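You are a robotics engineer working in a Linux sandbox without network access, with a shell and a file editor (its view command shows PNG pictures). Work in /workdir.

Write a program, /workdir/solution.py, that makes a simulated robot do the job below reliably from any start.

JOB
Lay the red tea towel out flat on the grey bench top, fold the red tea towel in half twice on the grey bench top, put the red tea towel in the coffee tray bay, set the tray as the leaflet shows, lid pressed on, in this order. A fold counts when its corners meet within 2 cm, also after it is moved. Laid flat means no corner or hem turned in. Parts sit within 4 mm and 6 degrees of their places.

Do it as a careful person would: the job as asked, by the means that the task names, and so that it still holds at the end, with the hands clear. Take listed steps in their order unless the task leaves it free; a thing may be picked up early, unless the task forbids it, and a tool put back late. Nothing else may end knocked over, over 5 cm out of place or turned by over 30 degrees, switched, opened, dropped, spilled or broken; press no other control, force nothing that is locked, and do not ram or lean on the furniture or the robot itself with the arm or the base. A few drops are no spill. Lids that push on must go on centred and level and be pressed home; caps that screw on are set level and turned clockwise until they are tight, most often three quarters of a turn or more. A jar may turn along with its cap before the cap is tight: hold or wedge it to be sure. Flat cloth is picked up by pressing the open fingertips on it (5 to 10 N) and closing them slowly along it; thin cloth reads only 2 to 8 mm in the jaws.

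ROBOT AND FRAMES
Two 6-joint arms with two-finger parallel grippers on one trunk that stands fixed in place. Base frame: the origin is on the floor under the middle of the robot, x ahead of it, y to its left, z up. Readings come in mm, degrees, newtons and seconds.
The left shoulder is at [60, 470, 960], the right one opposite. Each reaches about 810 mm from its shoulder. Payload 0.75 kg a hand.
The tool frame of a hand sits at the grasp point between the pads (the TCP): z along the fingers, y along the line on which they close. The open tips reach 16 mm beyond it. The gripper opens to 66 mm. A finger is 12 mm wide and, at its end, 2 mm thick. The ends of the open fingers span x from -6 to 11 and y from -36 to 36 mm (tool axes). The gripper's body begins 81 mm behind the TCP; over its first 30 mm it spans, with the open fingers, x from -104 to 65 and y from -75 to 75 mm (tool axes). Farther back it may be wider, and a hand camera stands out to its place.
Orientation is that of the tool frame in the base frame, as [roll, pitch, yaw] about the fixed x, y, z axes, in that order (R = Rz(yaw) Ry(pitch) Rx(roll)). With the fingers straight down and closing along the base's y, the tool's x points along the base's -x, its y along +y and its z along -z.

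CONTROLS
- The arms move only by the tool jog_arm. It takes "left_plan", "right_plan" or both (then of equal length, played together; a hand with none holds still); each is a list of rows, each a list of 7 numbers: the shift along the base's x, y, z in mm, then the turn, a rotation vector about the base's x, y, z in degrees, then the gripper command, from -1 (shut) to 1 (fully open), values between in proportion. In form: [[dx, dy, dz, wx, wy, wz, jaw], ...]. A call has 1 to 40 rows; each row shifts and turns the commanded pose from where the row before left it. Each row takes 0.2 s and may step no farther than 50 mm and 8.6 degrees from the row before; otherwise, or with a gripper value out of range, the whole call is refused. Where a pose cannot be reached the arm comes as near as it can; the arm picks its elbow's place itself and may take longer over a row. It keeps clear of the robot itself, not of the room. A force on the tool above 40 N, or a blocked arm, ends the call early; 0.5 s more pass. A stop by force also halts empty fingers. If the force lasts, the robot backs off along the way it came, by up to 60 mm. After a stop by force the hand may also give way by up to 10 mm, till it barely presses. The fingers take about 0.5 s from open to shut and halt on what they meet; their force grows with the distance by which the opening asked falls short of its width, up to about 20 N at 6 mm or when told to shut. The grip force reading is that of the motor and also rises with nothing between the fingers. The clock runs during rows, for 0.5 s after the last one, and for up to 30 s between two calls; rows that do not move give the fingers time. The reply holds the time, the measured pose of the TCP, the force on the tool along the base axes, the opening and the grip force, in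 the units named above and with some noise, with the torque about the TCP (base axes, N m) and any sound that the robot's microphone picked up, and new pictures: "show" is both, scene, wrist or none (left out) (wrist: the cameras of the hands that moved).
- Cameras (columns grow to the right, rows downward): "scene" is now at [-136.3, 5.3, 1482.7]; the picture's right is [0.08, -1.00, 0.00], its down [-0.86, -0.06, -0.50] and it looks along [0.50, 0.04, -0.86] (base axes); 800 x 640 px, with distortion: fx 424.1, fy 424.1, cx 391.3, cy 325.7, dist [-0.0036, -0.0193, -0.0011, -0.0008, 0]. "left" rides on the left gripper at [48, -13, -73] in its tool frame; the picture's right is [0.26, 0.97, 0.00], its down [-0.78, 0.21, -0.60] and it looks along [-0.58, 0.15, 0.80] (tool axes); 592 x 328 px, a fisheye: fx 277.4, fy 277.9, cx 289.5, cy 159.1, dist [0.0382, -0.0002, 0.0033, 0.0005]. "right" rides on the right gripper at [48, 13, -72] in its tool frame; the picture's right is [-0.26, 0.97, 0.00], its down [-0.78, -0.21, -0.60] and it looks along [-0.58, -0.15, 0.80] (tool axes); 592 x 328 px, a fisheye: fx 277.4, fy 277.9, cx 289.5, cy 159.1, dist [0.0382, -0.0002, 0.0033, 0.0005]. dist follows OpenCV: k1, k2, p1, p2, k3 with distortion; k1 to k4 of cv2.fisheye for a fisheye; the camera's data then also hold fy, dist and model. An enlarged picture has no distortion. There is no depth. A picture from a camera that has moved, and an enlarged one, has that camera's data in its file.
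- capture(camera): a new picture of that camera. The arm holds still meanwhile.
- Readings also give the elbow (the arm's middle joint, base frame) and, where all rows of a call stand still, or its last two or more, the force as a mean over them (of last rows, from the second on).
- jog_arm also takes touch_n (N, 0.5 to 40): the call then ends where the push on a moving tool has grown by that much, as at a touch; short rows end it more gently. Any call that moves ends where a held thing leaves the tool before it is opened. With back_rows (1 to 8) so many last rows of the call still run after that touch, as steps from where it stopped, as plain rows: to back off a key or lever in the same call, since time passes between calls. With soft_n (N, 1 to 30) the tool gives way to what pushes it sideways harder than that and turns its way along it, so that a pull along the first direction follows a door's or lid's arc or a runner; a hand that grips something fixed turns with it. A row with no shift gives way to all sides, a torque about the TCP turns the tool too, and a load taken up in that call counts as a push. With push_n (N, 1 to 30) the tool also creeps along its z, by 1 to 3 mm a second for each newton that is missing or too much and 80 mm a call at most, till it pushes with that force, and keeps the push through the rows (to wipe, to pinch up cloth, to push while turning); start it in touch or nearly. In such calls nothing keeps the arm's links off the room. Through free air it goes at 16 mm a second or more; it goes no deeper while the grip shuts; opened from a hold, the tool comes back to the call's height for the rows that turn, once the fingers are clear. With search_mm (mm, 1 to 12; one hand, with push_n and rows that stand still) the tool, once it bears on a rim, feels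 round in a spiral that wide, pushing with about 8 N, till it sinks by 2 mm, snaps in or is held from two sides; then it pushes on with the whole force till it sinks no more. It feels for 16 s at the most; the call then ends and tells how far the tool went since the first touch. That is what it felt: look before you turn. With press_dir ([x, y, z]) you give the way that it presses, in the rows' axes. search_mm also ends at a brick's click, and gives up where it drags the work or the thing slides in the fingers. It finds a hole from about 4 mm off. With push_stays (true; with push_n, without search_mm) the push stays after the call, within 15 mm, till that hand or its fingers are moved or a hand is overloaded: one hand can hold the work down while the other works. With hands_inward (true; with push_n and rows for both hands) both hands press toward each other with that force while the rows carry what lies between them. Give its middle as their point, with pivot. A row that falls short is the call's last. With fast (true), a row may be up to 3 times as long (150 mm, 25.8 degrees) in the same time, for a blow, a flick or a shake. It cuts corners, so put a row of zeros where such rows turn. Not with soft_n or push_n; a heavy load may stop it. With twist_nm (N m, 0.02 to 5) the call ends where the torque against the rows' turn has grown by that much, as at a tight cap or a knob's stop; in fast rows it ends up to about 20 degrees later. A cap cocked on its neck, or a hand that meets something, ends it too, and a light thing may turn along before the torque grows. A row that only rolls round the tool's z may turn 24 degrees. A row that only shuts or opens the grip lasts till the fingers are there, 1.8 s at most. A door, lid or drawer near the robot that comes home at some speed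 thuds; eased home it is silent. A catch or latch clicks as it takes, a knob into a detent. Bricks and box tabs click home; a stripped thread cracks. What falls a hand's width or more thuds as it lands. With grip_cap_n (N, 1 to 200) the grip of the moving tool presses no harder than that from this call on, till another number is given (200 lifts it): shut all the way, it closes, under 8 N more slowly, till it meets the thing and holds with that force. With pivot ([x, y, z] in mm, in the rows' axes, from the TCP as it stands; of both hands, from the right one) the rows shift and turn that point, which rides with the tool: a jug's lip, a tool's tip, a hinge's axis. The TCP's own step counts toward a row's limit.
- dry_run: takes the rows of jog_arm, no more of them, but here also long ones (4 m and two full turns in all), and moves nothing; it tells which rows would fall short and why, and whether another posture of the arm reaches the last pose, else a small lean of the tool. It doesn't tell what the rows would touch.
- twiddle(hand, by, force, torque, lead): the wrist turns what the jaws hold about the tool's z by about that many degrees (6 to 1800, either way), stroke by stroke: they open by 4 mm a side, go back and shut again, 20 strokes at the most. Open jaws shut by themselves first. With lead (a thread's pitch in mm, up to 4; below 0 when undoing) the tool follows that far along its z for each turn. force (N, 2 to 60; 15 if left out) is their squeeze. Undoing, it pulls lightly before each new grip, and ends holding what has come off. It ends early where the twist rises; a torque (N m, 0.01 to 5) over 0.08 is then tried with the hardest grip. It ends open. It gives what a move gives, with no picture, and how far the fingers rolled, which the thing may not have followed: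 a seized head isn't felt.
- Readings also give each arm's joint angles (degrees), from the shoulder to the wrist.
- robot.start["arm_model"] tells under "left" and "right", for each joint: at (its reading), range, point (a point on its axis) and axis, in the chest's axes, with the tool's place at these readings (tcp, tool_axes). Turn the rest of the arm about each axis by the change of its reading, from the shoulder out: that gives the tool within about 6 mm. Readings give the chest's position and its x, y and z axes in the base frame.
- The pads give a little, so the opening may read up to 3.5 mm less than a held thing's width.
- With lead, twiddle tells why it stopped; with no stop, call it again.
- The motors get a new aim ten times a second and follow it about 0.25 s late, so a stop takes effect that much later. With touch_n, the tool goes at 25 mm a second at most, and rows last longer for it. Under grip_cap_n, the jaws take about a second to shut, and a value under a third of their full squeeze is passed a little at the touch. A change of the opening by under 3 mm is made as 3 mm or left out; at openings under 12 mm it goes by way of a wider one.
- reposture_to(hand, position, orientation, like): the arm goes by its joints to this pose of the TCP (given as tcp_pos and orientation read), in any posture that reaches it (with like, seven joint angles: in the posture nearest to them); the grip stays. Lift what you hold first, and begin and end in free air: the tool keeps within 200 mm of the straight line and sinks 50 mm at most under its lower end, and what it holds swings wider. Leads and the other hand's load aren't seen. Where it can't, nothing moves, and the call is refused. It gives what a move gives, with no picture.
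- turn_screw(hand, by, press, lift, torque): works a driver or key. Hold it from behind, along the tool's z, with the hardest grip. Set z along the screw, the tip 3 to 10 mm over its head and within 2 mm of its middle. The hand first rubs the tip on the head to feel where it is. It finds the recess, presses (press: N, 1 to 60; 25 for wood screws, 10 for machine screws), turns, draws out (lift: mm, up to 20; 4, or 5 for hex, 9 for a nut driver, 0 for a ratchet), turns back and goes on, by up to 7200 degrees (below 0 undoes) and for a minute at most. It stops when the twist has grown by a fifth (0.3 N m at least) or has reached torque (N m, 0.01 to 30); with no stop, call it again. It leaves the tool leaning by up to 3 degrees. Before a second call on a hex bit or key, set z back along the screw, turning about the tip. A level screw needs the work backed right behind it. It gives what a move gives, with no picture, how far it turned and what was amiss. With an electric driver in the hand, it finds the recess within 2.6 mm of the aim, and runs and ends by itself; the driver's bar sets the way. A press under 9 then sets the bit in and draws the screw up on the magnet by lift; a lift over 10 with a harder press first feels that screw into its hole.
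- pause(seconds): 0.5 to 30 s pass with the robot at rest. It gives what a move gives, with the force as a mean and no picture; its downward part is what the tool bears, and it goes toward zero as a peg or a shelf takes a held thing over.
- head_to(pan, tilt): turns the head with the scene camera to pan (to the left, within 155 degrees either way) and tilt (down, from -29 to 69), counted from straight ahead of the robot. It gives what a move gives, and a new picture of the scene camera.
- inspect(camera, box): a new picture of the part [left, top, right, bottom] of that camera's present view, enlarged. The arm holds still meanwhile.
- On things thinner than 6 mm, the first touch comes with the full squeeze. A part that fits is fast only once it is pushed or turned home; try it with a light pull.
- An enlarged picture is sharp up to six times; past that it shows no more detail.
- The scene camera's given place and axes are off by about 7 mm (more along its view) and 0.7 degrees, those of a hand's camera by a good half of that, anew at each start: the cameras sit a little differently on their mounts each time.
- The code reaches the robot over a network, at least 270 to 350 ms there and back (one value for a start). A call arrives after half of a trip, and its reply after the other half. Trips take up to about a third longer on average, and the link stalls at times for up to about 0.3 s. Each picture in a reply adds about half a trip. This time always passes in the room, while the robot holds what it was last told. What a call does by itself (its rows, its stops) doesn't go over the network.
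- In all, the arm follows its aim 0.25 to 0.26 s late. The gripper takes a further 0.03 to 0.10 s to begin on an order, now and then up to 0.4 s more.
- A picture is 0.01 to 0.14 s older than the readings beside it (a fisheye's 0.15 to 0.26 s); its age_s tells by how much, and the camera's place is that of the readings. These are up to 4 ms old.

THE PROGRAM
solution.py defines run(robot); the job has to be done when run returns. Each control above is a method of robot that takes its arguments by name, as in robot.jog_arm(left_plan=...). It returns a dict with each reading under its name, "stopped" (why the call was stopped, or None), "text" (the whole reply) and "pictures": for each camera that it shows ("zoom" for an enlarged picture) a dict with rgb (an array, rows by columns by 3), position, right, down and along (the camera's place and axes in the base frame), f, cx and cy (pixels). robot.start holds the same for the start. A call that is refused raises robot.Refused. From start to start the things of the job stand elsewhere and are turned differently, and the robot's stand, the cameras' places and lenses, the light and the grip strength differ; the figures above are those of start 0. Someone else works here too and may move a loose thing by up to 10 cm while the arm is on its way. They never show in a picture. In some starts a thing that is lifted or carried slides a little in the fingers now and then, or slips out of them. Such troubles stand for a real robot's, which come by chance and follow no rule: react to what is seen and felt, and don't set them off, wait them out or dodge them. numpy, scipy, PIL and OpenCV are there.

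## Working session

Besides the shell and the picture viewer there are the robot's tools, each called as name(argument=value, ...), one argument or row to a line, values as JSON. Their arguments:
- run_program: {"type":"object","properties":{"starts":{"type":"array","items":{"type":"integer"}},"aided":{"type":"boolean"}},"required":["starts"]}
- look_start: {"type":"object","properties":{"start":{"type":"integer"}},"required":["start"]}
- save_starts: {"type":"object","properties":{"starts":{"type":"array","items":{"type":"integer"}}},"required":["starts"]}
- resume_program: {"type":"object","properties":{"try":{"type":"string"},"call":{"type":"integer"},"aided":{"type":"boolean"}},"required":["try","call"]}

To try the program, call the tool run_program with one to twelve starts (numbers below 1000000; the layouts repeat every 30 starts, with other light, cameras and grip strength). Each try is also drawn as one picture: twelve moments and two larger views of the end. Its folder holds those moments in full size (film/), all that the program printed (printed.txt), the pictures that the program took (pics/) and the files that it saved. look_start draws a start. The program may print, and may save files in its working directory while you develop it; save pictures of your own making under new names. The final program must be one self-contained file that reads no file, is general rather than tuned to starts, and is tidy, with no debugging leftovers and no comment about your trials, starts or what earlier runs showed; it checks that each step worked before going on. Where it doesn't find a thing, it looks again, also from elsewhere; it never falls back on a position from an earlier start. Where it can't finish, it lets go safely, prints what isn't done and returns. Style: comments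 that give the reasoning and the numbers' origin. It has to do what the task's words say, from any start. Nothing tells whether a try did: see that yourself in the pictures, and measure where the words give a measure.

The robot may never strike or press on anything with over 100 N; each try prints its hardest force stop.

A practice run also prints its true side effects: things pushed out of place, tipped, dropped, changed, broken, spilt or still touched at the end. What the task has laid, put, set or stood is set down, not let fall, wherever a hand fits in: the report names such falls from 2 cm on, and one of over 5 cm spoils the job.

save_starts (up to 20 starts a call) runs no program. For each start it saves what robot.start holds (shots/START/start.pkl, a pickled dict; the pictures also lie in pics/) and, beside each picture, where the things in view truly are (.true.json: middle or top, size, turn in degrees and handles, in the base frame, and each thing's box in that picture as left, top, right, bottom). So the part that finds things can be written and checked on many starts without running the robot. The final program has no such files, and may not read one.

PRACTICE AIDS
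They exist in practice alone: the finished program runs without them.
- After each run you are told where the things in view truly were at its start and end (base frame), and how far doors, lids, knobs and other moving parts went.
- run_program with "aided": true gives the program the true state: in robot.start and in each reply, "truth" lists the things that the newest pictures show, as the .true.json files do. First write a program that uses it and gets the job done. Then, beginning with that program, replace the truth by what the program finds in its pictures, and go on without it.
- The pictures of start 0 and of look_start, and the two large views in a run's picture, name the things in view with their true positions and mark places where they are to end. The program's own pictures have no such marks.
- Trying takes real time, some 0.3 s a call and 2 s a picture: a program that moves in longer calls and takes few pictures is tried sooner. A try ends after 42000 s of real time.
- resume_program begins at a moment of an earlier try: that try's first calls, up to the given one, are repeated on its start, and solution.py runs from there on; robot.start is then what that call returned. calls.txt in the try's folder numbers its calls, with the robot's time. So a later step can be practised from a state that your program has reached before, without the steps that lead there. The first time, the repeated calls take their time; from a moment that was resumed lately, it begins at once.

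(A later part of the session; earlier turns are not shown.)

```bash
cd /workdir; cat dev/head.py dev/core.py
```

```text
"""Lay a tea towel flat, fold it twice, put it in the tray's bay, and set the tray as its leaflet shows.

Everything is found by the cameras. The head maps the bench; each hand then aims by its own camera,
because the arms' readings are off by millimetres and degrees. Each step is checked before the next begins.
"""
import copy

import cv2
import numpy as np
from scipy import ndimage
from scipy.optimize import least_squares, linear_sum_assignment
from scipy.spatial.transform import Rotation

# ---------------------------------------------------------------------------
# Geometry (mm, degrees, base frame)
# ---------------------------------------------------------------------------

UP = np.array([0.0, 0.0, 1.0])


def vec(*a):
    return np.array(a, float)


def unit(v):
    v = np.asarray(v, float)
    return v / (np.linalg.norm(v) + 1e-12)


def flat(v):
    return vec(v[0], v[1], 0)


def at_height(p, z):
    return vec(p[0], p[1], z)


def dist(a, b):
    """Distance as seen from above."""
    return float(np.hypot(a[0] - b[0], a[1] - b[1]))


def heading(v):
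    return float(np.degrees(np.arctan2(v[1], v[0])))


def toward(deg):
    return vec(np.cos(np.radians(deg)), np.sin(np.radians(deg)), 0)


def wrap(deg):
    return (deg + 180) % 360 - 180


def turn(axis, deg):
    return Rotation.from_rotvec(unit(axis) * deg, degrees=True).as_matrix()


def about_y(deg):
    return turn([0, 1, 0], deg)


def about_z(deg):
    return turn(UP, deg)


def rotation_vector(R):
    return Rotation.from_matrix(R).as_rotvec(degrees=True)


def between(R0, R1, t):
    return Rotation.from_rotvec(rotation_vector(R1 @ R0.T) * t, degrees=True).as_matrix() @ R0


def down(camera_side):
    """Fingers straight down, the hand camera (tool x) toward the given heading."""
    return about_z(camera_side + 180) @ about_y(180)


def leaning(R, way, deg):
    """R with the fingertips swung toward the horizontal direction `way`."""
    return turn(np.cross(flat(way), UP), deg) @ R


# ---------------------------------------------------------------------------
# Cameras
# ---------------------------------------------------------------------------

class View:
    """One picture with the geometry of the camera that took it."""

    def __init__(self, pic):
        self.rgb = np.ascontiguousarray(pic["rgb"])
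        self.position = np.array(pic["position"], float)
        self.axes = np.column_stack([pic["right"], pic["down"], pic["along"]]).astype(float)
        self.f = vec(pic["f"], pic.get("fy", pic["f"]))
        self.centre = vec(pic["cx"], pic["cy"])
        self.k = np.array(pic.get("dist", np.zeros(5)), float)
        self.fisheye = pic.get("model") == "fisheye"

    def corrected(self, error):
        """The same picture from a camera shifted (mm) and turned (degrees) about its own axes."""
        view = copy.copy(self)
        view.position = self.position + self.axes @ error[:3]
        view.axes = self.axes @ Rotation.from_rotvec(error[3:], degrees=True).as_matrix()
        return view

    def _bend(self, xy):
        x, y = xy[..., 0], xy[..., 1]
        k1, k2, p1, p2, k3 = self.k
        r2 = x * x + y * y
        s = 1 + r2 * (k1 + r2 * (k2 + r2 * k3))
        return np.stack([x * s + 2 * p1 * x * y + p2 * (r2 + 2 * x * x),
                         y * s + p1 * (r2 + 2 * y * y) + 2 * p2 * x * y], -1)

    def _spread(self, t):
        return 1 + sum(k * t ** (2 * i + 2) for i, k in enumerate(self.k))

    def pixel(self, points):
        d = (np.asarray(points, float) - self.position) @ self.axes
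        if self.fisheye:
            r = np.hypot(d[..., 0], d[..., 1]) + 1e-9
            t = np.arctan2(r, d[..., 2])
            xy = d[..., :2] * (t * self._spread(t) / r)[..., None]
        else:
            xy = self._bend(d[..., :2] / np.maximum(d[..., 2:], 1e-3))
        return self.centre + self.f * xy

    def ray(self, uv):
        seen = (np.asarray(uv, float) - self.centre) / self.f
        if self.fisheye:
            r = np.linalg.norm(seen, axis=-1, keepdims=True) + 1e-9
            t = r
            for _ in range(6):
                t = r / self._spread(t)
            d = np.concatenate([seen / r * np.sin(t), np.cos(t)], -1)
        else:
            xy = seen
            for _ in range(6):
                xy = xy + seen - self._bend(xy)
            d = np.concatenate([xy, np.ones_like(xy[..., :1])], -1)
            d /= np.linalg.norm(d, axis=-1, keepdims=True)
        return d @ self.axes.T

    def on_level(self, uv, z):
        d = self.ray(uv)
        return self.position + d * ((z - self.position[2]) / np.minimum(d[..., 2], -1e-3))[..., None]

    def box(self, point, size):
        """The part of the picture around a point, `size` pixels wide."""
        whole = np.array(self.rgb.shape[1::-1])
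        half = np.minimum(vec(size, 0.8 * size), whole) / 2
        middle = np.clip(self.pixel(point), half, whole - half)
        return [int(a) for a in (*(middle - half), *(middle + half))]


# ---------------------------------------------------------------------------
# Arms
# ---------------------------------------------------------------------------

# Link lengths and the upper arm's crank, as robot.start["arm_model"] gives them.
UPPER_ARM, FOREARM, HAND, CRANK = 305.9, 300.0, 200.0, 11.31
TIP = 16.0          # the fingertips reach this far beyond the TCP
TIPS = vec(4, 0, TIP)
# Outline of a finger's end as its camera sees it (tool axes, y from the jaw's face), measured in a hand picture.
FINGER = np.array([[13.2, 8.5, -4], [9, 1, TIP], [9, 0.3, TIP], [-1, 0.3, TIP], [-5.4, 0.3, -9]])
FULL_WIDTH = 66.0
# Half the play that friction leaves between aim and reading in waist, shoulder and elbow.
PLAY = vec(0.25, 0.58, 0.48)
# The joints' stiffness in N mm per degree, which matches how the force grows when the hand presses.
STIFFNESS = vec(750, 4600, 4000, 175, 650, 175)


class Arm:
    """One arm. Every move is planned from the measured pose, with the joints' play taken up."""

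    def __init__(self, bot, name):
        self.bot, self.name = bot, name
        self.side = 1 if name == "left" else -1
        self.shoulder = vec(60, 470 * self.side, 960)
        self.slack = np.zeros(3)    # the side of its play on which each joint rests, -1 to 1
        self.strain = np.zeros(6)   # how far each joint's command lies beyond it while the hand bears on something
        self.jaw = 1.0 if self.width > 30 else -1.0
        self.camera_error = np.zeros(6)

    p = property(lambda self: np.array(self.bot.now[self.name + "_tcp_pos"], float))
    R = property(lambda self: Rotation.from_euler("xyz", self.bot.now[self.name + "_orientation"], degrees=True).as_matrix())
    tips = property(lambda self: self.p + self.R @ TIPS)
    width = property(lambda self: self.bot.now[self.name + "_gripper_width"])
    force = property(lambda self: np.array(self.bot.now[self.name + "_ft_force"], float))

    def bearing(self, p):
        return heading(flat(p) - self.shoulder)

    def radial(self, p, pitch, roll=0):
        """The tool in the arm's own plane: pitch 0 is level, 90 down; roll 0 has the camera below."""
        return about_z(self.bearing(p)) @ about_y(90 + pitch) @ about_z(roll)

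    def joints(self, p, R):
        """Waist, shoulder, elbow, forearm roll, wrist pitch and wrist roll for a pose."""
        w = p - HAND * R[:, 2] - self.shoulder
        d = min(np.linalg.norm(w), UPPER_ARM + FOREARM - 0.01)
        lift = np.degrees(np.arccos((UPPER_ARM ** 2 + d * d - FOREARM ** 2) / (2 * UPPER_ARM * d)))
        bend = np.degrees(np.arccos((d * d - UPPER_ARM ** 2 - FOREARM ** 2) / (2 * UPPER_ARM * FOREARM)))
        waist = heading(w)
        shoulder = np.degrees(np.arctan2(np.hypot(w[0], w[1]), w[2])) - lift - CRANK
        M = (about_z(waist) @ about_y(shoulder + bend + CRANK)).T @ R
        pitch, roll = np.degrees(np.arccos(np.clip(M[2, 2], -1, 1))), heading(M[:, 2])
        N = (about_z(roll) @ about_y(pitch)).T @ M
        return vec(waist, shoulder, bend + CRANK, roll, pitch, heading(N[:, 0]))

    def pose(self, q):
        waist = about_z(q[0])
        fore = waist @ about_y(q[1] + q[2])
        R = fore @ about_z(q[3]) @ about_y(q[4]) @ about_z(q[5])
        upper = waist @ about_y(q[1] + CRANK)
        return self.shoulder + UPPER_ARM * upper[:, 2] + FOREARM * fore[:, 2] + HAND * R[:, 2], R

    def reaches(self, p, R):
        """True with a few degrees in hand at the shoulder (70), elbow and wrist (126, 175) limits."""
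        q = self.joints(p, R)
        return q[1] < 66 and q[2] > 28 and abs(q[3]) < 168 and 8 < q[4] < 121 and abs(q[5]) < 168

    def _aim(self, p, R):
        """The command that brings the arm to rest at a pose, given its sag and its play."""
        q = self.joints(p, R) + self.strain
        q[:3] += vec(0, -0.0022 * dist(p, self.shoulder), -0.5) + PLAY * self.slack
        return self.pose(q)

    def aims(self, way):
        """Commands for the present pose and for each (p, R) of a way."""
        p0, R0 = self.p, self.R
        out = [self._aim(p0, R0)]
        self.strain = np.zeros(6)
        for p, R in way:
            p, R = np.asarray(p, float), R0 if R is None else R
            t = 1 - min(1.0, 15 / (np.linalg.norm(p - p0) + 1e-6))
            change = (self.joints(p, R) - self.joints(p0 + (p - p0) * t, between(R0, R, t)))[:3]
            self.slack = np.where(np.abs(change) > 0.09, np.sign(change), self.slack)
            out.append(self._aim(p, R))
            p0, R0 = p, R
        return out

    def arc(self, p, R, n=8, start=None):
        """Waypoints along which all joints turn evenly, so that the wrist never flips."""
        q0, q1 = self.joints(*(start or (self.p, self.R))), self.joints(p, R)
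        return [self.pose(q0 + (q1 - q0) * t) for t in np.linspace(0, 1, n + 1)[1:]]

    def move(self, *way, **how):
        return self.bot.move({self: way}, **how)

    def go(self, p, R=None, **how):
        return self.move((p, R), **how)

    def load(self, force):
        """Press with the fingertips by so much more. Each joint takes up just its share, so they do not skid."""
        q = self.joints(self.p, self.R)
        levers = np.array([(p + R @ TIPS - self.tips) / np.radians(0.1) for p, R in map(self.pose, q + 0.1 * np.eye(6))])
        p0, R0 = self.pose(q + self.strain)
        self.strain = self.strain + levers @ force / STIFFNESS
        p1, R1 = self.pose(q + self.strain)
        if self.rows([[*(p1 - p0) / 3, *rotation_vector(R1 @ R0.T) / 3, self.jaw]] * 3 + still(self, 3))["stopped"]:
            self.strain = np.zeros(6)
        return self.strain.any()

    def settle(self, p, R, within=1.5, tries=4, **how):
        """Go to a pose and correct until the reading agrees with it."""
        for _ in range(tries):
            self.go(p, R, **how)
            if np.linalg.norm(self.p - p) < within:
                break

    def rows(self, rows, **options):
        return self.bot.rows({self: rows}, **options)

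    def grip(self, width, **options):
        return self.rows([[0, 0, 0, 0, 0, 0, jaw_for(width)]], **options)

    def swing(self, p, R, **how):
        return self.move(*self.arc(p, R), **how)

    def look(self):
        return View(self.bot.call("capture", camera=self.name)["pictures"][self.name]).corrected(self.camera_error)

    def zoom(self, point, size):
        reply = self.bot.call("inspect", camera=self.name, box=self.look().box(point, size))
        return View(reply["pictures"]["zoom"]).corrected(self.camera_error)

    def calibrate(self):
        """Find the open fingertips in the hand's picture and put its camera right by them.

        The fingers are dark, so this needs something lighter behind them; it tells whether that was so."""
        view = View(self.bot.call("capture", camera=self.name)["pictures"][self.name])
        light = np.log(cv2.GaussianBlur(view.rgb.max(2).astype(np.float32), (0, 0), 0.7) + 10)
        points, seen, search = [], [], 26
        for side in (-1, 1):
            outline = self.p + ((FINGER + [0, self.width / 2, 0]) * [1, side, 1]) @ self.R.T
            uv = view.pixel(outline)
            left, top = origin = np.floor(uv.min(0)).astype(int) - 5
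            columns, rows = np.ceil(uv.max(0)).astype(int) + 6 - origin
            edge = np.zeros((rows, columns), np.float32)
            for a, b in zip(uv[:-1], uv[1:]):
                outward = 1.5 * side * unit([a[1] - b[1], b[0] - a[0]])
                for point in np.linspace(a, b, 2 * int(np.linalg.norm(b - a)) + 2):
                    for sign in (1, -1):
                        edge[tuple(np.round(point + sign * outward - origin).astype(int)[::-1])] += sign
            window = light[top - search:top + rows + search, left - search:left + columns + search]
            _, contrast, _, at = cv2.minMaxLoc(cv2.matchTemplate(window, edge / edge.clip(0).sum(), cv2.TM_CCORR))
            if contrast < 0.4:
                return False
            points.append(outline[2])
            seen.append(uv[2] + at - search)
        likely = vec(2.5, 2.5, 4, 0.35, 0.35, 0.35)     # the size of the mount's errors, as specified
        self.camera_error = least_squares(
            lambda e: np.concatenate([(view.corrected(e).pixel(points) - seen).ravel(), e / likely]), np.zeros(6)).x
        return True


def still(arm, n):
    return [[0, 0, 0, 0, 0, 0, arm.jaw]] * n


def jaw_for(width):
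    return float(np.clip(2 * width / FULL_WIDTH - 1, -1, 1))


class Undone(Exception):
    """A step did not come out as it should."""


class Bot:
    """The robot with its latest readings."""

    def __init__(self, robot):
        self.robot = robot
        self.now = dict(robot.start)
        self.scene = self.facing = None
        self.scene_error = np.zeros(6)
        self.left, self.right = Arm(self, "left"), Arm(self, "right")

    clock = property(lambda self: self.now["clock"])

    def call(self, control, **arguments):
        reply = getattr(self.robot, control)(**arguments)
        self.now.update(reply)
        if "scene" in reply.get("pictures", {}):
            self.scene = View(reply["pictures"]["scene"]).corrected(self.scene_error)
        return reply

    def rows(self, plans, **options):
        for arm, rows in plans.items():
            arm.jaw = rows[-1][6]
        return self.call("jog_arm", **{arm.name + "_plan": np.array(rows, float).tolist() for arm, rows in plans.items()},
                         **options)

    def move(self, ways, step=35, twist=7.5, width=None, **options):
        """Move one arm or both in step through their waypoints; `step` is mm per 0.2 s row."""
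        aims = {arm: arm.aims(way) for arm, way in ways.items()}
        plans = {arm: [] for arm in ways}
        for i in range(len(next(iter(ways.values())))):
            legs = {arm: np.concatenate([a[i + 1][0] - a[i][0], rotation_vector(a[i + 1][1] @ a[i][1].T)])
                    for arm, a in aims.items()}
            n = int(np.ceil(max(max(np.linalg.norm(leg[:3]) / step, np.linalg.norm(leg[3:]) / twist, 1)
                                for leg in legs.values())))
            for arm, leg in legs.items():
                if width is not None:
                    arm.jaw = jaw_for(width)
                plans[arm] += [(leg / n).tolist() + [arm.jaw]] * n
        for first in range(0, len(next(iter(plans.values()))), 40):
            reply = self.rows({arm: rows[first:first + 40] for arm, rows in plans.items()}, **options)
            if reply["stopped"]:
                break
        return reply

    def face(self, pan, tilt):
        if (pan, tilt) != self.facing:
            self.call("head_to", pan=pan, tilt=tilt)
            self.facing = pan, tilt

    def zoom(self, point, size):
        """An enlarged picture, `size` scene pixels wide, around a point."""
        reply = self.call("inspect", camera="scene", box=self.scene.box(point, size))
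        return View(reply["pictures"]["zoom"]).corrected(self.scene_error)


def look_for(bot, name, pan, tilt, find):
    """What `find` returns with the head turned so. Where it finds nothing, the head looks again from either side."""
    for aside, lower in ((0, 0), (20, 4), (-20, -4)):
        bot.face(pan + aside, tilt + lower)
        try:
            found = find()
        except Undone:
            continue
        if found is not None:
            bot.face(pan, tilt)
            return found
    raise Undone(name + " is not in sight")
```

```bash
cd /workdir; cat dev/see.py dev/cloth.py
```

```text
# ---------------------------------------------------------------------------
# Seeing the towel
# ---------------------------------------------------------------------------

# The towel's size when it lies flat, measured in the head's picture.
LENGTH, WIDTH = 392.0, 295.0


def red(view, tint=0.33):
    """Red cloth: green and blue both far under red and close to each other, unlike wood."""
    r, g, b = np.moveaxis(cv2.GaussianBlur(view.rgb, (0, 0), 0.8).astype(np.float32) + 4, -1, 0)
    mask = (r - g > 0.17 * r) & (np.abs(g - b) < tint * (r - g)) & (r > 35)
    return cv2.morphologyEx(mask.astype(np.uint8), cv2.MORPH_OPEN, np.ones((3, 3), np.uint8))


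def votes(view):
    """1 on cloth, -1 on bare bench, 0 where the dark fingers hide which it is."""
    cloth, light = red(view), view.rgb.max(2)
    bare = (light > 0.4 * np.percentile(light, 90)) & (cloth == 0)
    return cloth.astype(np.float32) - cv2.erode(bare.astype(np.uint8), np.ones((3, 3), np.uint8))


def sample(view, image, points):
    uv = view.pixel(points).astype(np.float32)
    return cv2.remap(image, uv[..., 0], uv[..., 1], cv2.INTER_LINEAR)


def grid(origin, u, v, rows, columns):
    """Points a millimetre apart, so many to either side of an origin along two directions."""
    a, b = np.mgrid[-rows:rows + 1, -columns:columns + 1]
    return origin + a[..., None] * u + b[..., None] * v


def outlines(mask, least=150):
    """Outlines of the patches of a mask, the largest first."""
    found = cv2.findContours(mask, cv2.RETR_EXTERNAL, cv2.CHAIN_APPROX_NONE)[0]
    return [c[:, 0].astype(float) for c in sorted(found, key=cv2.contourArea, reverse=True)
            if cv2.contourArea(c) >= least]


def meet(origins, rays):
    """The point nearest to some rays."""
    across = [np.eye(3) - np.outer(d, d) for d in rays]
    return np.linalg.solve(sum(across), sum(A @ o for A, o in zip(across, origins)))


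def hanging_outline(view, plumb):
    """The outline of the hanging towel, on the upright plane through `plumb` that faces the camera.

    It comes into a hand's picture from above, which tells it from red things in the room behind."""
    facing = unit(flat(plumb - view.position))
    for outline in outlines(red(view)):
        d = view.ray(outline)
        points = view.position + d * ((plumb - view.position) @ facing / np.maximum(d @ facing, 0.05))[:, None]
        if np.hypot(*(points - plumb)[:, :2].T).min() < 90 and (outline[:, 1].min() < 3 or not view.fisheye):
            return points
    raise Undone("the hanging towel is not in sight")


def lowest(points):
    return points[points[:, 2] < points[:, 2].min() + 1].mean(0)


class Corner:
    """A vertex of the towel's outline with the directions of the two edges that leave it."""

    def __init__(self, ring, i):
        self.tip, self.legs, middles = ring[i], [], []
        for way in (1, -1):
            leg = ring[(i + way * np.arange(5, 28)) % len(ring)]
            along = np.linalg.svd(leg - leg.mean(0))[2][0]
            self.legs.append(along * np.sign(along @ (leg[-1] - leg[0])))
            middles.append(leg.mean(0))
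        self.angle = float(np.degrees(np.arccos(np.clip(self.legs[0] @ self.legs[1], -1, 1))))
        self.point = meet(middles, self.legs) if 40 < self.angle < 140 else self.tip
        self.blunt = dist(self.point, self.tip)


def evenly(outline, pitch):
    """An outline with its points so many mm apart, running anticlockwise."""
    run = np.append(0, np.cumsum(np.linalg.norm(np.diff(outline, axis=0), axis=1)))
    ring = np.column_stack([np.interp(np.arange(0, run[-1], pitch), run, outline[:, k]) for k in range(3)])
    return ring if cv2.contourArea(ring[:, :2].astype(np.float32), oriented=True) > 0 else ring[::-1]


def vertices(ring, reach):
    """Where an outline turns outward by over 34 degrees within so many points to either side. Wavy hems stay under that."""
    back, on = ring - np.roll(ring, reach, 0), np.roll(ring, -reach, 0) - ring
    bend = np.degrees(np.arctan2(np.cross(back, on)[:, 2], (back * on).sum(1)))
    return np.flatnonzero((bend == ndimage.maximum_filter1d(bend, 2 * reach + 1, mode="wrap")) & (bend > 34))


class Spread:
    """The towel as it lies on the bench: its outline and the corners of that."""

    def __init__(self, view, z=BENCH + 2):
        self.view = view
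        patches = [view.on_level(outline, z) for outline in outlines(red(view))]
        # Red things beyond the arms' reach are not the towel.
        patches = [p for p in patches if (abs(np.median(p, 0)[:2] - (480, 100)) < (330, 700)).all()]
        if not patches:
            raise Undone("the towel is not in sight on the bench")
        self.outline = ndimage.gaussian_filter1d(patches[0], 1.5, axis=0, mode="wrap")
        self.ring = evenly(self.outline, 2)
        self.area = cv2.contourArea(self.ring[:, :2].astype(np.float32))
        self.corners = [Corner(self.ring, i) for i in vertices(self.ring, 12)]

    def depth(self, point):
        """How far a point lies inside the outline."""
        return cv2.pointPolygonTest(self.ring[:, :2].astype(np.float32), (float(point[0]), float(point[1])), True)

    def quad(self, ahead=0):
        """The corners near left, near right, far left and far right, looking along a heading."""
        if len(self.corners) < 4:
            raise Undone("the towel does not show four corners")
        return [max(self.corners, key=lambda c: c.point @ toward(ahead + off)) for off in (135, -135, 45, -45)]


class Hem:
    """Where to pinch a hem: `along` mm from its corner, the inner finger `depth` mm onto the cloth."""

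    # How far the hand follows the inner finger in closing (0 to 1), how high it then rises (mm), how hard it presses (N).
    sweep, rise, push = 1, 30, 6

    def __init__(self, corner, leg, other_leg, along=22, depth=24):
        self.corner, self.leg, self.other_leg = flat(corner), unit(flat(leg)), unit(flat(other_leg))
        self.inward = np.cross(UP, self.leg) * np.sign(np.cross(UP, self.leg) @ self.other_leg)
        self.along, self.depth = along, depth
        self.shift = np.zeros(3)    # from where the head saw it to where the hand does

    width = property(lambda self: self.depth + 13)
    spot = property(lambda self: self.corner + self.along * self.leg + (self.depth - self.width / 2) * self.inward)
    grasp = property(lambda self: self.corner + self.along * self.leg + self.depth * self.inward)

    def align(self, view, reach, level=lambda p: BENCH + 2):
        """Move the corner to where a picture shows it; `level` gives the bench's height in that camera's frame."""
        wedge = grid(self.corner, self.leg, self.other_leg, 80, 80)
        off = grid(np.zeros(2), vec(1, 0), vec(0, 1), 80, 80)
        seen = sample(view, votes(view), wedge + np.multiply.outer(level(wedge), UP))
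        gain = seen[::-1, ::-1].cumsum(0).cumsum(1)[::-1, ::-1] - 0.1 * (off * off).sum(-1)
        best = np.unravel_index(np.argmax(np.where(abs(off).max(-1) <= reach, gain, -np.inf)), gain.shape)
        shift = wedge[best] - self.corner
        self.corner, self.shift = wedge[best], self.shift + shift
        return shift

    def to_crease(self, view):
        """How far inward from the corner the cloth ends, as it shows against the bench."""
        band = grid(self.corner + 40 * self.leg + 200 * self.inward + (BENCH + 2) * UP, self.inward, self.leg, 100, 15)
        return 100 + int(np.argmax(sample(view, votes(view), band).sum(1).cumsum()))


class Patch(Hem):
    """Where to pinch with both fingers on the cloth, which needs no aim."""

    def __init__(self, spot, closing):
        super().__init__(spot - 17 * closing, np.cross(UP, closing), closing, 0, 47)

    def align(self, view, reach, level=None):
        return np.zeros(3)


def hem_offset(view, point, inward, reach=35):
    """How far inward from a point the cloth begins."""
    band = grid(point, inward, np.cross(UP, inward), reach, 20)
    return int(np.argmin(sample(view, votes(view), band).sum(1).cumsum() + abs(np.arange(-reach, reach + 1)))) - reach


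class Pleat(Patch):
    """Where to pinch up a pleat square to a hem, which makes an arch of the hem."""

    sweep, push = 0, 10

    def __init__(self, point, across):
        super().__init__(point + 14 * across, np.cross(UP, across))
        self.across = across

    def align(self, view, reach, level=lambda p: BENCH + 2):
        edge = self.spot - 14 * self.across
        shift = hem_offset(view, at_height(edge, level(edge)), self.across, reach) * self.across
        self.corner = self.corner + shift
        return shift


def covered(arm, view, points):
    """Whether the hand's camera shows cloth at points given in tool axes. Its sheen counts too; no wood is that near."""
    return sample(view, red(view, 0.7).astype(np.float32), arm.p + points @ arm.R.T) > 0.5


def run_length(flags):
    """How many flags are set from the start on, passing over stray ones."""
    return int(np.argmax(np.append(0, np.where(flags, 1, -1).cumsum())))


def on_finger(arm):
    """How far up the lower finger the cloth lies, and how far its corner stands out toward the camera (40: out of sight)."""
    view, lower = arm.look(), vec(0, -np.sign(arm.R[2, 1]), 0)
    tip = TIPS + arm.width / 2 * lower
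    depth = run_length(covered(arm, view, grid(tip + 0.5 * lower + vec(2, 0, -25), lower, vec(0, 0, -1), 0, 25))[0])
    plane = grid(tip + vec(30, 0, -np.clip(depth, 12, 30)), vec(1, 0, 0), lower, 24, 14)
    corner = max(plane[covered(arm, view, plane)], key=lambda p: p[0] + 1.7 * p @ lower, default=tip)
    return depth, corner[0] - tip[0] if view.pixel(arm.p + arm.R @ corner)[1] > 7 else 40


def overhang(arm):
    """How far the side hem stands out beyond the shut fingertips, toward the camera."""
    return run_length(covered(arm, arm.look(), grid(TIPS + vec(27, 0, 5), vec(1, 0, 0), vec(0, 1, 0), 20, 7)).any(1)) + 7


def creases(view, points):
    """How plainly an edge runs along the rows of a grid of points, 0 to 1. A hem shows as a thin line even on cloth."""
    strip = sample(view, np.log(view.rgb.astype(np.float32) + 10), points)
    step = np.linalg.norm(ndimage.gaussian_filter(strip, (2.5, 1, 0), order=(0, 1, 0)), axis=2)
    return np.clip((step / np.median(step) - 2) / 3, 0, 1)


def hem_shows(view, start, way, length):
    """How much of a hem can be followed from a corner, 0 to 1."""
    seen = creases(view, grid(start + length / 2 * way, way, np.cross(UP, way), length // 2, 50))[::4]
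    best = -0.3 * abs(np.arange(-50, 51.0))
    for row in seen:
        best = row + np.maximum(best, ndimage.maximum_filter1d(best, 3) - 0.15)
    return best.max() / len(seen)


def find_end(view, guess, ahead, width, reach=70):
    """The middle of a free end of the cloth and the heading in which it points, found by its three edges."""
    seen, half = votes(view), int(width / 2)
    a, b = np.mgrid[-55:56, -half - 10:half + 11]
    outside = np.maximum(a, abs(b) - width / 2)
    template = np.where(abs(outside) < 10, -np.sign(outside), 0).astype(np.float32)

    def match(ahead):
        u, v = toward(ahead), toward(ahead + 90)
        plan = sample(view, seen, grid(at_height(guess, BENCH + 2), u, v, 55 + reach, half + 10 + reach))
        _, score, _, (j, i) = cv2.minMaxLoc(cv2.matchTemplate(plan, template, cv2.TM_CCORR))
        return score / abs(template).sum(), flat(guess) + (i - reach) * u + (j - reach) * v, ahead
    score, end, ahead = max(map(match, ahead + np.arange(-24, 25)), key=lambda found: found[0])
    L('   end %.2f'%score,end[:2],'%.0f'%ahead,'guess off',(end-guess)[:2]) #D
    if score < 0.3:
        raise Undone("the towel's far end does not lie flat")
    return end, ahead


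class Piece:
    """The folded towel as the head sees it: the least rectangle round it, lengthwise along about a heading."""

    def __init__(self, spread, ahead):
        def extent(ahead):
            return np.percentile(spread.ring @ about_z(ahead)[:, :2], (3, 97), axis=0)
        self.spread = spread
        self.ahead = min(ahead + np.arange(-40, 40, 0.5), key=lambda ahead: np.ptp(extent(ahead), axis=0).prod())
        self.u, self.v = toward(self.ahead), toward(self.ahead + 90)
        self.length, self.width = np.ptp(extent(self.ahead), axis=0)
        self.middle = extent(self.ahead).mean(0) @ (self.u, self.v)
        L('   piece',self.middle[:2],'%.0f  %.0f x %.0f fill %.3f'%(self.ahead,self.length,self.width,spread.area/self.length/self.width)) #D

    def corner(self, end, side):
        """The corner at the far (1) or near (-1) end, on the left (1) or right (-1) side."""
        return self.middle + end * self.length / 2 * self.u + side * self.width / 2 * self.v

    def gap(self, bot, ends, length, z=BENCH + 3):
        """How far apart the corners lie on the open, right side, for a piece that is to be so long.

        A layer that falls short shows its hem. One that overshoots hides the other, but makes the piece larger."""
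        views = {end: bot.zoom(at_height(self.corner(end, -1) + 45 * (self.v - end * self.u), z), 133) for end in ends}
        seen = max(stagger(view, -end * self.u, self.v, z) for end, view in views.items())
        return max(seen, self.length - length - 4, self.width - WIDTH / 2 - 3)


def innermost_hem(view, start, edge, inward, reach, least):
    """How far inward from a start the last hem runs that goes about along an edge, or 0.

    A hem on cloth is a faint but sharp step in brightness, which 44 mm of its length lift out of the weave.
    It has to be `least` times as plain as the weave's mean; what is much weaker than an edge beside it is only its echo."""
    light, steps = np.log(view.rgb[..., 0].astype(np.float32) + 10), []
    if view.f[0] > 4 * np.linalg.norm(start - view.position):   # finer than the half millimetres that are sampled
        light = cv2.GaussianBlur(light, (0, 0), 1.2)
    for slant in np.linspace(-0.4, 0.4, 21):
        way = unit(edge + slant * inward)
        strip = sample(view, light, grid(start + 22 * way + reach / 2 * inward, way / 2, inward / 2, 44, reach + 12))
        fine, broad = (ndimage.gaussian_filter(strip, (4, blur), order=(0, 1)) for blur in (1.1, 2.5))
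        steps.append(abs(np.median(fine - broad, 0)))
    plain = np.max(steps, 0) / np.median(steps)
    peak, beside = (ndimage.maximum_filter1d(plain, size) for size in (9, 21))
    return np.flatnonzero(((plain > least) & (plain == peak) & (plain > beside / 4))[12:-12]).max(initial=0) / 2


def stagger(view, u, v, z, reach=84, least=8):
    """How far apart the layers end at the corner of the folded towel from which u and v point along its edges.

    Layers that cross make steps in the outline, and the others show by their hems."""
    ring = evenly(Spread(view, z).outline, 0.5)
    close = np.linalg.norm(ring - ring[np.argmin(ring @ (u + v))], axis=1) < 42
    corner = at_height((ring[close] @ u).min() * u + (ring[close] @ v).min() * v, z)
    ends = [tuple(innermost_hem(view, corner + 14 * edge, edge, inward, reach, least) for edge, inward in ((v, u), (u, v)))]
< truncated 72 characters >ertices(ring, 6) if close[i]]
    # A corner that is turned in leaves a crease across the corner.
    if innermost_hem(view, corner + 7 * u + 38 * v, unit(u - v), unit(u + v), reach // 2, 2 * least):
        ends.append((45, 45))
    # Some corners are hidden, so the truth lies between the greatest distance seen and the greatest that the hems allow.
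    gap = (max(dist(a, b) for a in ends for b in ends) + np.hypot(*np.max(ends, 0))) / 2
    checked(_b[0], view, corner, u, v, ends, gap) #D
    return gap
# ---------------------------------------------------------------------------
# Handling cloth
# ---------------------------------------------------------------------------

AHEAD = vec(1, 0, 0)
SCOOP_WIDTH = 64


def pressing(newtons):
    return dict(push_n=newtons, press_dir=[0, 0, -1])


def holding(arm):
    """Empty jaws shut to 0.0 mm, or stop short of that with no force. One layer of cloth reads 1 to 2 mm."""
    return arm.jaw < -0.9 and arm.width > 0.3 and arm.bot.now[arm.name + "_grasp_force"] > 0.8


def keep(*arms):
    if not all(map(holding, arms)):
        L('   widths',[a.width for a in arms]) #D
        raise Undone("the towel left the fingers")


def travel(arm, p, R, height=880):
    """A way to a pose: straight up to a height that clears everything on the bench, across, and down."""
    start = at_height(arm.p, max(arm.p[2], height)), arm.R
    return [start, *arm.arc(at_height(p, max(p[2], height)), R, start=start), (p, R)]


def reaching(arm, tips, R):
    """The pose with the fingertips at a point, swung outward from R only as far as the reach demands."""
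    for lean in range(0, 60, 3):
        Q = leaning(R, toward(arm.bearing(tips)), lean)
        roll = arm.joints(tips - Q @ TIPS, Q)[5]
        Q = Q @ about_z(np.clip(roll, -165, 165) - roll)
        if arm.reaches(tips - Q @ TIPS, Q):
            break
    return tips - Q @ TIPS, Q


def upright(arm, spot, closing, tilts=(-9, 6), side=None):
    """Fingers closing along a level direction, leaning about it only as far as the reach demands."""
    if side is None:
        side = max(heading(closing) + vec(90, -90), key=lambda side: abs(wrap(side - arm.bearing(spot))))
    outward = toward(side) * np.sign(toward(side) @ (spot - arm.shoulder))
    for lean in range(0, 46, 3):
        R = leaning(down(side), outward, lean)
        if all(arm.reaches(at_height(spot, BENCH - 4) - TIP * R[:, 2], leaning(R, closing, tilt)) for tilt in tilts):
            return R
    raise Undone("it lies out of reach")


def park(bot, *arms):
    """Take hands to the sides, out of the head's view."""
    ways = {}
    for arm in arms:
        p = vec(300, 680 * arm.side, 1040)
        ways[arm] = travel(arm, p, arm.radial(p, 90, np.clip(arm.joints(arm.p, arm.R)[5], -90, 90)), 900)
    bot.move(ways, step=48, twist=8.4)


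def try_pinch(bot, hems, Rs, thick):
    Rs, touch, plans = dict(Rs), {}, {}

    def over(arm, height, tilt=0):
        R = leaning(Rs[arm], hems[arm].inward, tilt)
        return at_height(hems[arm].spot, height) - R @ TIPS, R

    def aim(arm):
        slope = Rs[arm][2, 1] * flat(Rs[arm][:, 1])
        hems[arm].align(arm.look(), 25, lambda p: touch[arm] + (p - arm.tips) @ slope)
    bot.move({arm: travel(arm, *over(arm, BENCH + 45, -9), 880 if dist(arm.tips, hem.spot) > 50 else 0)
              for arm, hem in hems.items()}, width=FULL_WIDTH, step=45)
    for arm, hem in hems.items():
        arm.calibrate()
        hem.align(arm.look(), 32)
    for arm, hem in hems.items():
        # The hand's true lean is off by some degrees, and a finger that hovers catches nothing. So it lands
        # on its inner finger and rolls over until the torque tells that the outer one bears too.
        arm.move(over(arm, BENCH + 25, -9), over(arm, BENCH + 13, -9), step=12, width=hem.width + 6)
        arm.rows(still(arm, 6), **pressing(6))
        arm.rows([[0, 0, 0, *(0.8 * np.cross(hem.inward, UP)), arm.jaw]] * 23, twist_nm=0.15, **pressing(6))
        hem.lv=rotation_vector(arm.R@Rs[arm].T)@np.cross(hem.inward,UP) #D
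        Rs[arm], touch[arm] = arm.R, arm.tips[2]
        arm.move((arm.p + 20 * UP, None), over(arm, touch[arm] + 14), step=12, width=hem.width)
    for arm, hem in hems.items():
        aim(arm)
        arm.settle(*over(arm, touch[arm] + 6), step=8)
        L('    ',arm.name[0],'shift',hem.shift[:2],'level %.1f z %.0f'%(hem.lv,touch[arm])) #D
        # Closing, the hand follows so that the inner finger keeps its place, and rolls to keep the outer one down.
        widths = np.append(np.linspace(arm.width, 12, 7), [0, 0, 0])
        rolls = np.diff(np.degrees(thick / np.maximum(widths, 14)))
        plans[arm] = still(arm, 8) + [[*(hem.sweep * less / 2 * hem.inward), *(roll * np.cross(hem.inward, UP)), jaw_for(width)]
                                      for less, roll, width in zip(-np.diff(widths), rolls, widths[1:])]
    bot.rows(plans, **pressing(max(hem.push for hem in hems.values())))
    bot.move({arm: [(arm.p + hem.rise * UP, None)] for arm, hem in hems.items()}, step=8)
    [held(a,hems[a]) for a in hems] #D


def pinch(bot, hems, Rs=None, thick=0.2, tries=4):
    """Pinch the cloth, {arm: Hem}, and raise it a little. A hand that comes up empty tries again further in."""
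    Rs = Rs or {arm: upright(arm, hem.spot, hem.inward) for arm, hem in hems.items()}
    for _ in range(tries):
        try_pinch(bot, hems, Rs, thick)
        hems = {arm: hem for arm, hem in hems.items() if not holding(arm)}
        if not hems:
            return
        for hem in hems.values():
            hem.depth += 2
    raise Undone("the cloth could not be pinched")


def lower_finger(R):
    """From the TCP to the tip of the lower finger, with the jaws open for scooping."""
    return R @ (TIPS - vec(0, np.sign(R[2, 1]) * SCOOP_WIDTH / 2, 0))


def lower_tip(arm):
    return arm.p + lower_finger(arm.R)


def shut_on_lower(arm):
    """Shut the jaws while the hand follows, so that the lower finger keeps its place under the cloth."""
    widths, lower = np.append(np.linspace(SCOOP_WIDTH, 12, 6), [0, 0, 0]), unit(lower_tip(arm) - arm.tips)
    arm.rows([[*(less / 2 * lower), 0, 0, 0, jaw_for(width)] for less, width in zip(-np.diff(widths), widths[1:])] + [[0] * 6 + [-1]] * 2)


def try_trace(arm, hem, R, holder, entry, under):
    def at(along, depth, z, aside=0):
        Q = leaning(leaning(R, hem.leg, aside), hem.inward, 45)
        return at_height(hem.corner + along * hem.leg + depth * hem.inward, z) - lower_finger(Q), Q
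    arm.move(*travel(arm, *at(5, -30, BENCH + 30)), width=FULL_WIDTH, step=45)
    arm.calibrate()
    hem.align(arm.look(), 55)
    hem.corner[0] = max(hem.corner[0], 325)     # any nearer, the leaning hand would meet the platform
    # Beside the holder the hand also leans away from it, and the finger feels for the bench before it goes under.
    entry = min(entry, (holder.tips - hem.corner) @ hem.leg - 20)
    arm.move(at(entry - 45, -26, BENCH + 34, 28), at(entry - 45, -26, BENCH + 18, 28), width=SCOOP_WIDTH, step=28)
    arm.rows(still(arm, 8), **pressing(3))
    floor = lower_tip(arm)[2]
    off = hem_offset(arm.look(), at_height(hem.corner + (entry - 60) * hem.leg, floor), hem.inward)
    arm.move(at(entry - 40, off - 22, floor + 12, 28), at(entry, off - 22, floor + 4, 28), step=9)
    off = max(off, -4)      # a raised hem looks nearer than it is
    arm.go(*at(entry, off + under, floor + 2, 28), step=7, **pressing(2))
    o = '' #D
    # The finger runs 3 cm in from the hem and with its tip ahead. Otherwise it turns the hem over like a plough.
    along, depth = 62, 31 + off / 4
    arm.move(at(entry - 12, off + under + 3, floor + 7, 28),
             at(max(along + 15, entry - 70), (off + 31 + depth) / 2, floor + 8), step=8)
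    # The last stretch goes by sight, until the corner shows 3 cm beside the finger.
    for look in range(8):
        arm.go(*at(along, depth, floor + 6, -15), step=8)
        lies, beside = on_finger(arm)
        o += ' %d,%d' % (beside, lies) #D
        if look == 0 and lies < 3:      # the finger has not got under: the hem has to be held higher and tauter
            holder.go(*reaching(holder, holder.tips + 15 * (hem.leg + hem.inward + UP), holder.R), step=8)
            break
        depth -= np.clip(lies - 28, 0, 12)
        if beside < 35:
            arm.go(*at(along, depth, floor + 6), step=8)
            shut_on_lower(arm)
            break
        along -= min(beside - 29, 11)
    L(_n[0], '   trace', arm.name[0], hem.shift[:2], 'floor %.0f entry %.0f off %.0f end %.0f %.0f:' % (floor, entry, off, along, depth), o, 'w', arm.width) #D
    return holding(arm)


def trace(arm, hem, R, holder, entry, under):
    """Take a corner by its faces. `entry` mm from it the holder raises the hem; there a finger goes `under` it and runs along."""
    for _ in range(2):
        if try_trace(arm, hem, R, holder, entry, under):
            return
        arm.grip(SCOOP_WIDTH)
        arm.go(arm.p - 45 * arm.R[:, 2], step=12)
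        keep(holder)
    raise Undone("a corner could not be scooped up")


class Pair:
    """Both hands on one edge of the towel, moved as one."""

    def __init__(self, bot, span, Rs, bite=24):
        """`Rs` are the hands' orientations for when the edge runs from right to left; they hold it `bite` mm deep."""
        self.bot, self.span, self.Rs, self.bite, self.arms = bot, span, Rs, bite, (bot.left, bot.right)
        self.splay = 0      # leaning apart by some degrees, the hands draw the hem itself taut, and it cannot flop over

    def pose(self, arm, tips, ahead, lean):
        R = leaning(self.Rs[arm], toward(-90 * arm.side), self.splay)
        return reaching(arm, tips, about_z(ahead) @ leaning(R, AHEAD, lean))

    def go(self, *way, **how):
        """Waypoints are (the middle between the fingertips, the heading square to the edge, the lean along it)."""
        self.bot.move({arm: [self.pose(arm, middle + arm.side * self.span / 2 * toward(ahead + 90), ahead, lean)
                             for middle, ahead, lean in way] for arm in self.arms}, **how)
        keep(*self.arms)


def drag(bot, paths):
    """Slide the towel under the shut fingertips, {arm: ten points}. Its layers cling to each other more than to the bench."""
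    def pose(arm, p, z):
        return reaching(arm, at_height(p, z), leaning(down(arm.bearing(p) + 180), toward(arm.bearing(p)), 12))
    bot.move({arm: travel(arm, *pose(arm, path[0], BENCH + 40)) for arm, path in paths.items()}, width=0, step=45)
    bot.move({arm: [pose(arm, path[0], BENCH + 12)] for arm, path in paths.items()}, step=10)
    bot.rows({arm: still(arm, 8) for arm in paths}, **pressing(3))
    for k in (1, 4, 7):
        bot.move({arm: [pose(arm, p, arm.tips[2]) for p in path[k:k + 3]] for arm, path in paths.items()}, step=4, **pressing(3))
    bot.move({arm: [(arm.p + 45 * UP, None)] for arm in paths}, step=12)
    park(bot, *paths)


def stroke_off(bot, width, way, path):
    """Both hands open and leave by a path of (mm on, mm up). The rear fingers lay down the flap that stood in the jaws."""
    arms = bot.left, bot.right
    bot.move({arm: [(arm.p, None)] for arm in arms}, width=width)
    bot.call("pause", seconds=0.5)
    bot.move({arm: [reaching(arm, arm.tips + on * way + up * UP, arm.R) for on, up in path] for arm in arms}, step=9)
    park(bot, *arms)


def hang(bot, holder, twist):
    """Hold the towel up so that its lowest corner is at a handy height, and return about where that is."""
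    def hold(z):
        p = vec(350, 30 * holder.side, z)
        holder.swing(p, about_z(twist * holder.side) @ holder.radial(p, (1400 - z) * 0.18), step=25)
        bot.call("pause", seconds=1)
        keep(holder)
    hold(1400)
    below = holder.p[2] - neck(bot.zoom(at_height(holder.p, 1120), 440), holder.p)[2]
    hold(np.clip(1150 + below, 1340, 1480))
    return at_height(holder.p, max(holder.p[2] - below, 1020))


def catch_pose(arm, p):
    return about_z(-20 * arm.side) @ arm.radial(p, -25, 180)


def wait_pose(arm):
    p = at_height(arm.shoulder + 420 * toward(-38 * arm.side), 1150)
    return p, catch_pose(arm, p)


def neck(view, near):
    """The middle of the hanging towel 20 mm above its lowest point, on the upright plane through `near`."""
    points = hanging_outline(view, near)
    low, across = lowest(points), np.cross(UP, unit(flat(near - view.position)))
    band = (points[(np.abs(points[:, 2] - low[2] - 20) < 3) & (np.hypot(*(points - low)[:, :2].T) < 60)] - low) @ across
    return low + 20 * UP + across * (band.min(initial=20) + band.max(initial=-20)) / 2


def catch(bot, arm, holder, twist, deeper):
    """Take the lowest corner of the hanging towel. Returns how far below the holder it hung, or 0."""
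    spot = hang(bot, holder, twist)
    plumb = holder.p
    R = catch_pose(arm, spot)
    ahead = unit(flat(R[:, 2]))
    across = np.cross(UP, ahead)
    # The hand's true place is centimetres off up here, so it goes by its own camera: four looks from
    # side to side, of which only those count that show the corner between the fingers.
    origins, rays = [], []
    for _ in range(9):
        arm.go(spot - 110 * ahead + (0, 25, -42, 42)[len(rays)] * across - 30 * UP, R, width=FULL_WIDTH)
        view = arm.look()
        try:
            seen = neck(view, spot)
        except Undone:      # it ends above the picture
            seen = at_height(plumb, spot[2] + 50)
        if abs((view.position + 95 * unit(seen - view.position) - arm.p) @ R[:, 1]) < 27 and abs(seen[2] - spot[2]) < 45:
            origins.append(view.position)
            rays.append(unit(seen - view.position))
            seen = meet(origins, rays) if len(rays) > 1 else seen
        spot = np.clip(np.clip(seen, spot - 55, spot + 55), at_height(plumb - 130, 990), plumb + (130, 130, -90))
        if len(rays) == 4:
            break
    arm.go(spot - 50 * ahead - 42 * UP, R)
    grasp = neck(arm.look(), spot) + deeper * ahead
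    arm.move((grasp - 45 * UP - 30 * ahead, R), (grasp - 45 * UP, R), (grasp - 15 * UP, R), step=20)
    arm.go(grasp, R, step=8)
    arm.grip(0)
    C=corners(bot); L(_n[0],'  catch',arm.name[0],spot,'len %.0f w %.1f'%(plumb[2]-spot[2],arm.width),'true d',np.sort(np.linalg.norm(C-holder.p,axis=1)).round()) #D
    if holding(arm):
        return plumb[2] - spot[2]
    arm.grip(FULL_WIDTH)
    arm.go(spot - 110 * ahead - 50 * UP, R)
    return 0


def hand_over(bot, holder, taker):
    """The holder lets go, beside the other hand so that the towel falls clear of it."""
    high, low = vec(360, 110 * holder.side, 1300), vec(360, 110 * taker.side, 1200)
    bot.move({holder: holder.arc(high, holder.radial(high, 30)), taker: taker.arc(low, taker.radial(low, 35, 60 * taker.side))})
    holder.grip(FULL_WIDTH)
    holder.go(holder.p - 90 * toward(holder.bearing(high)))
    p = vec(380, 60 * taker.side, 1320)
    taker.swing(p, taker.radial(p, 20))
```

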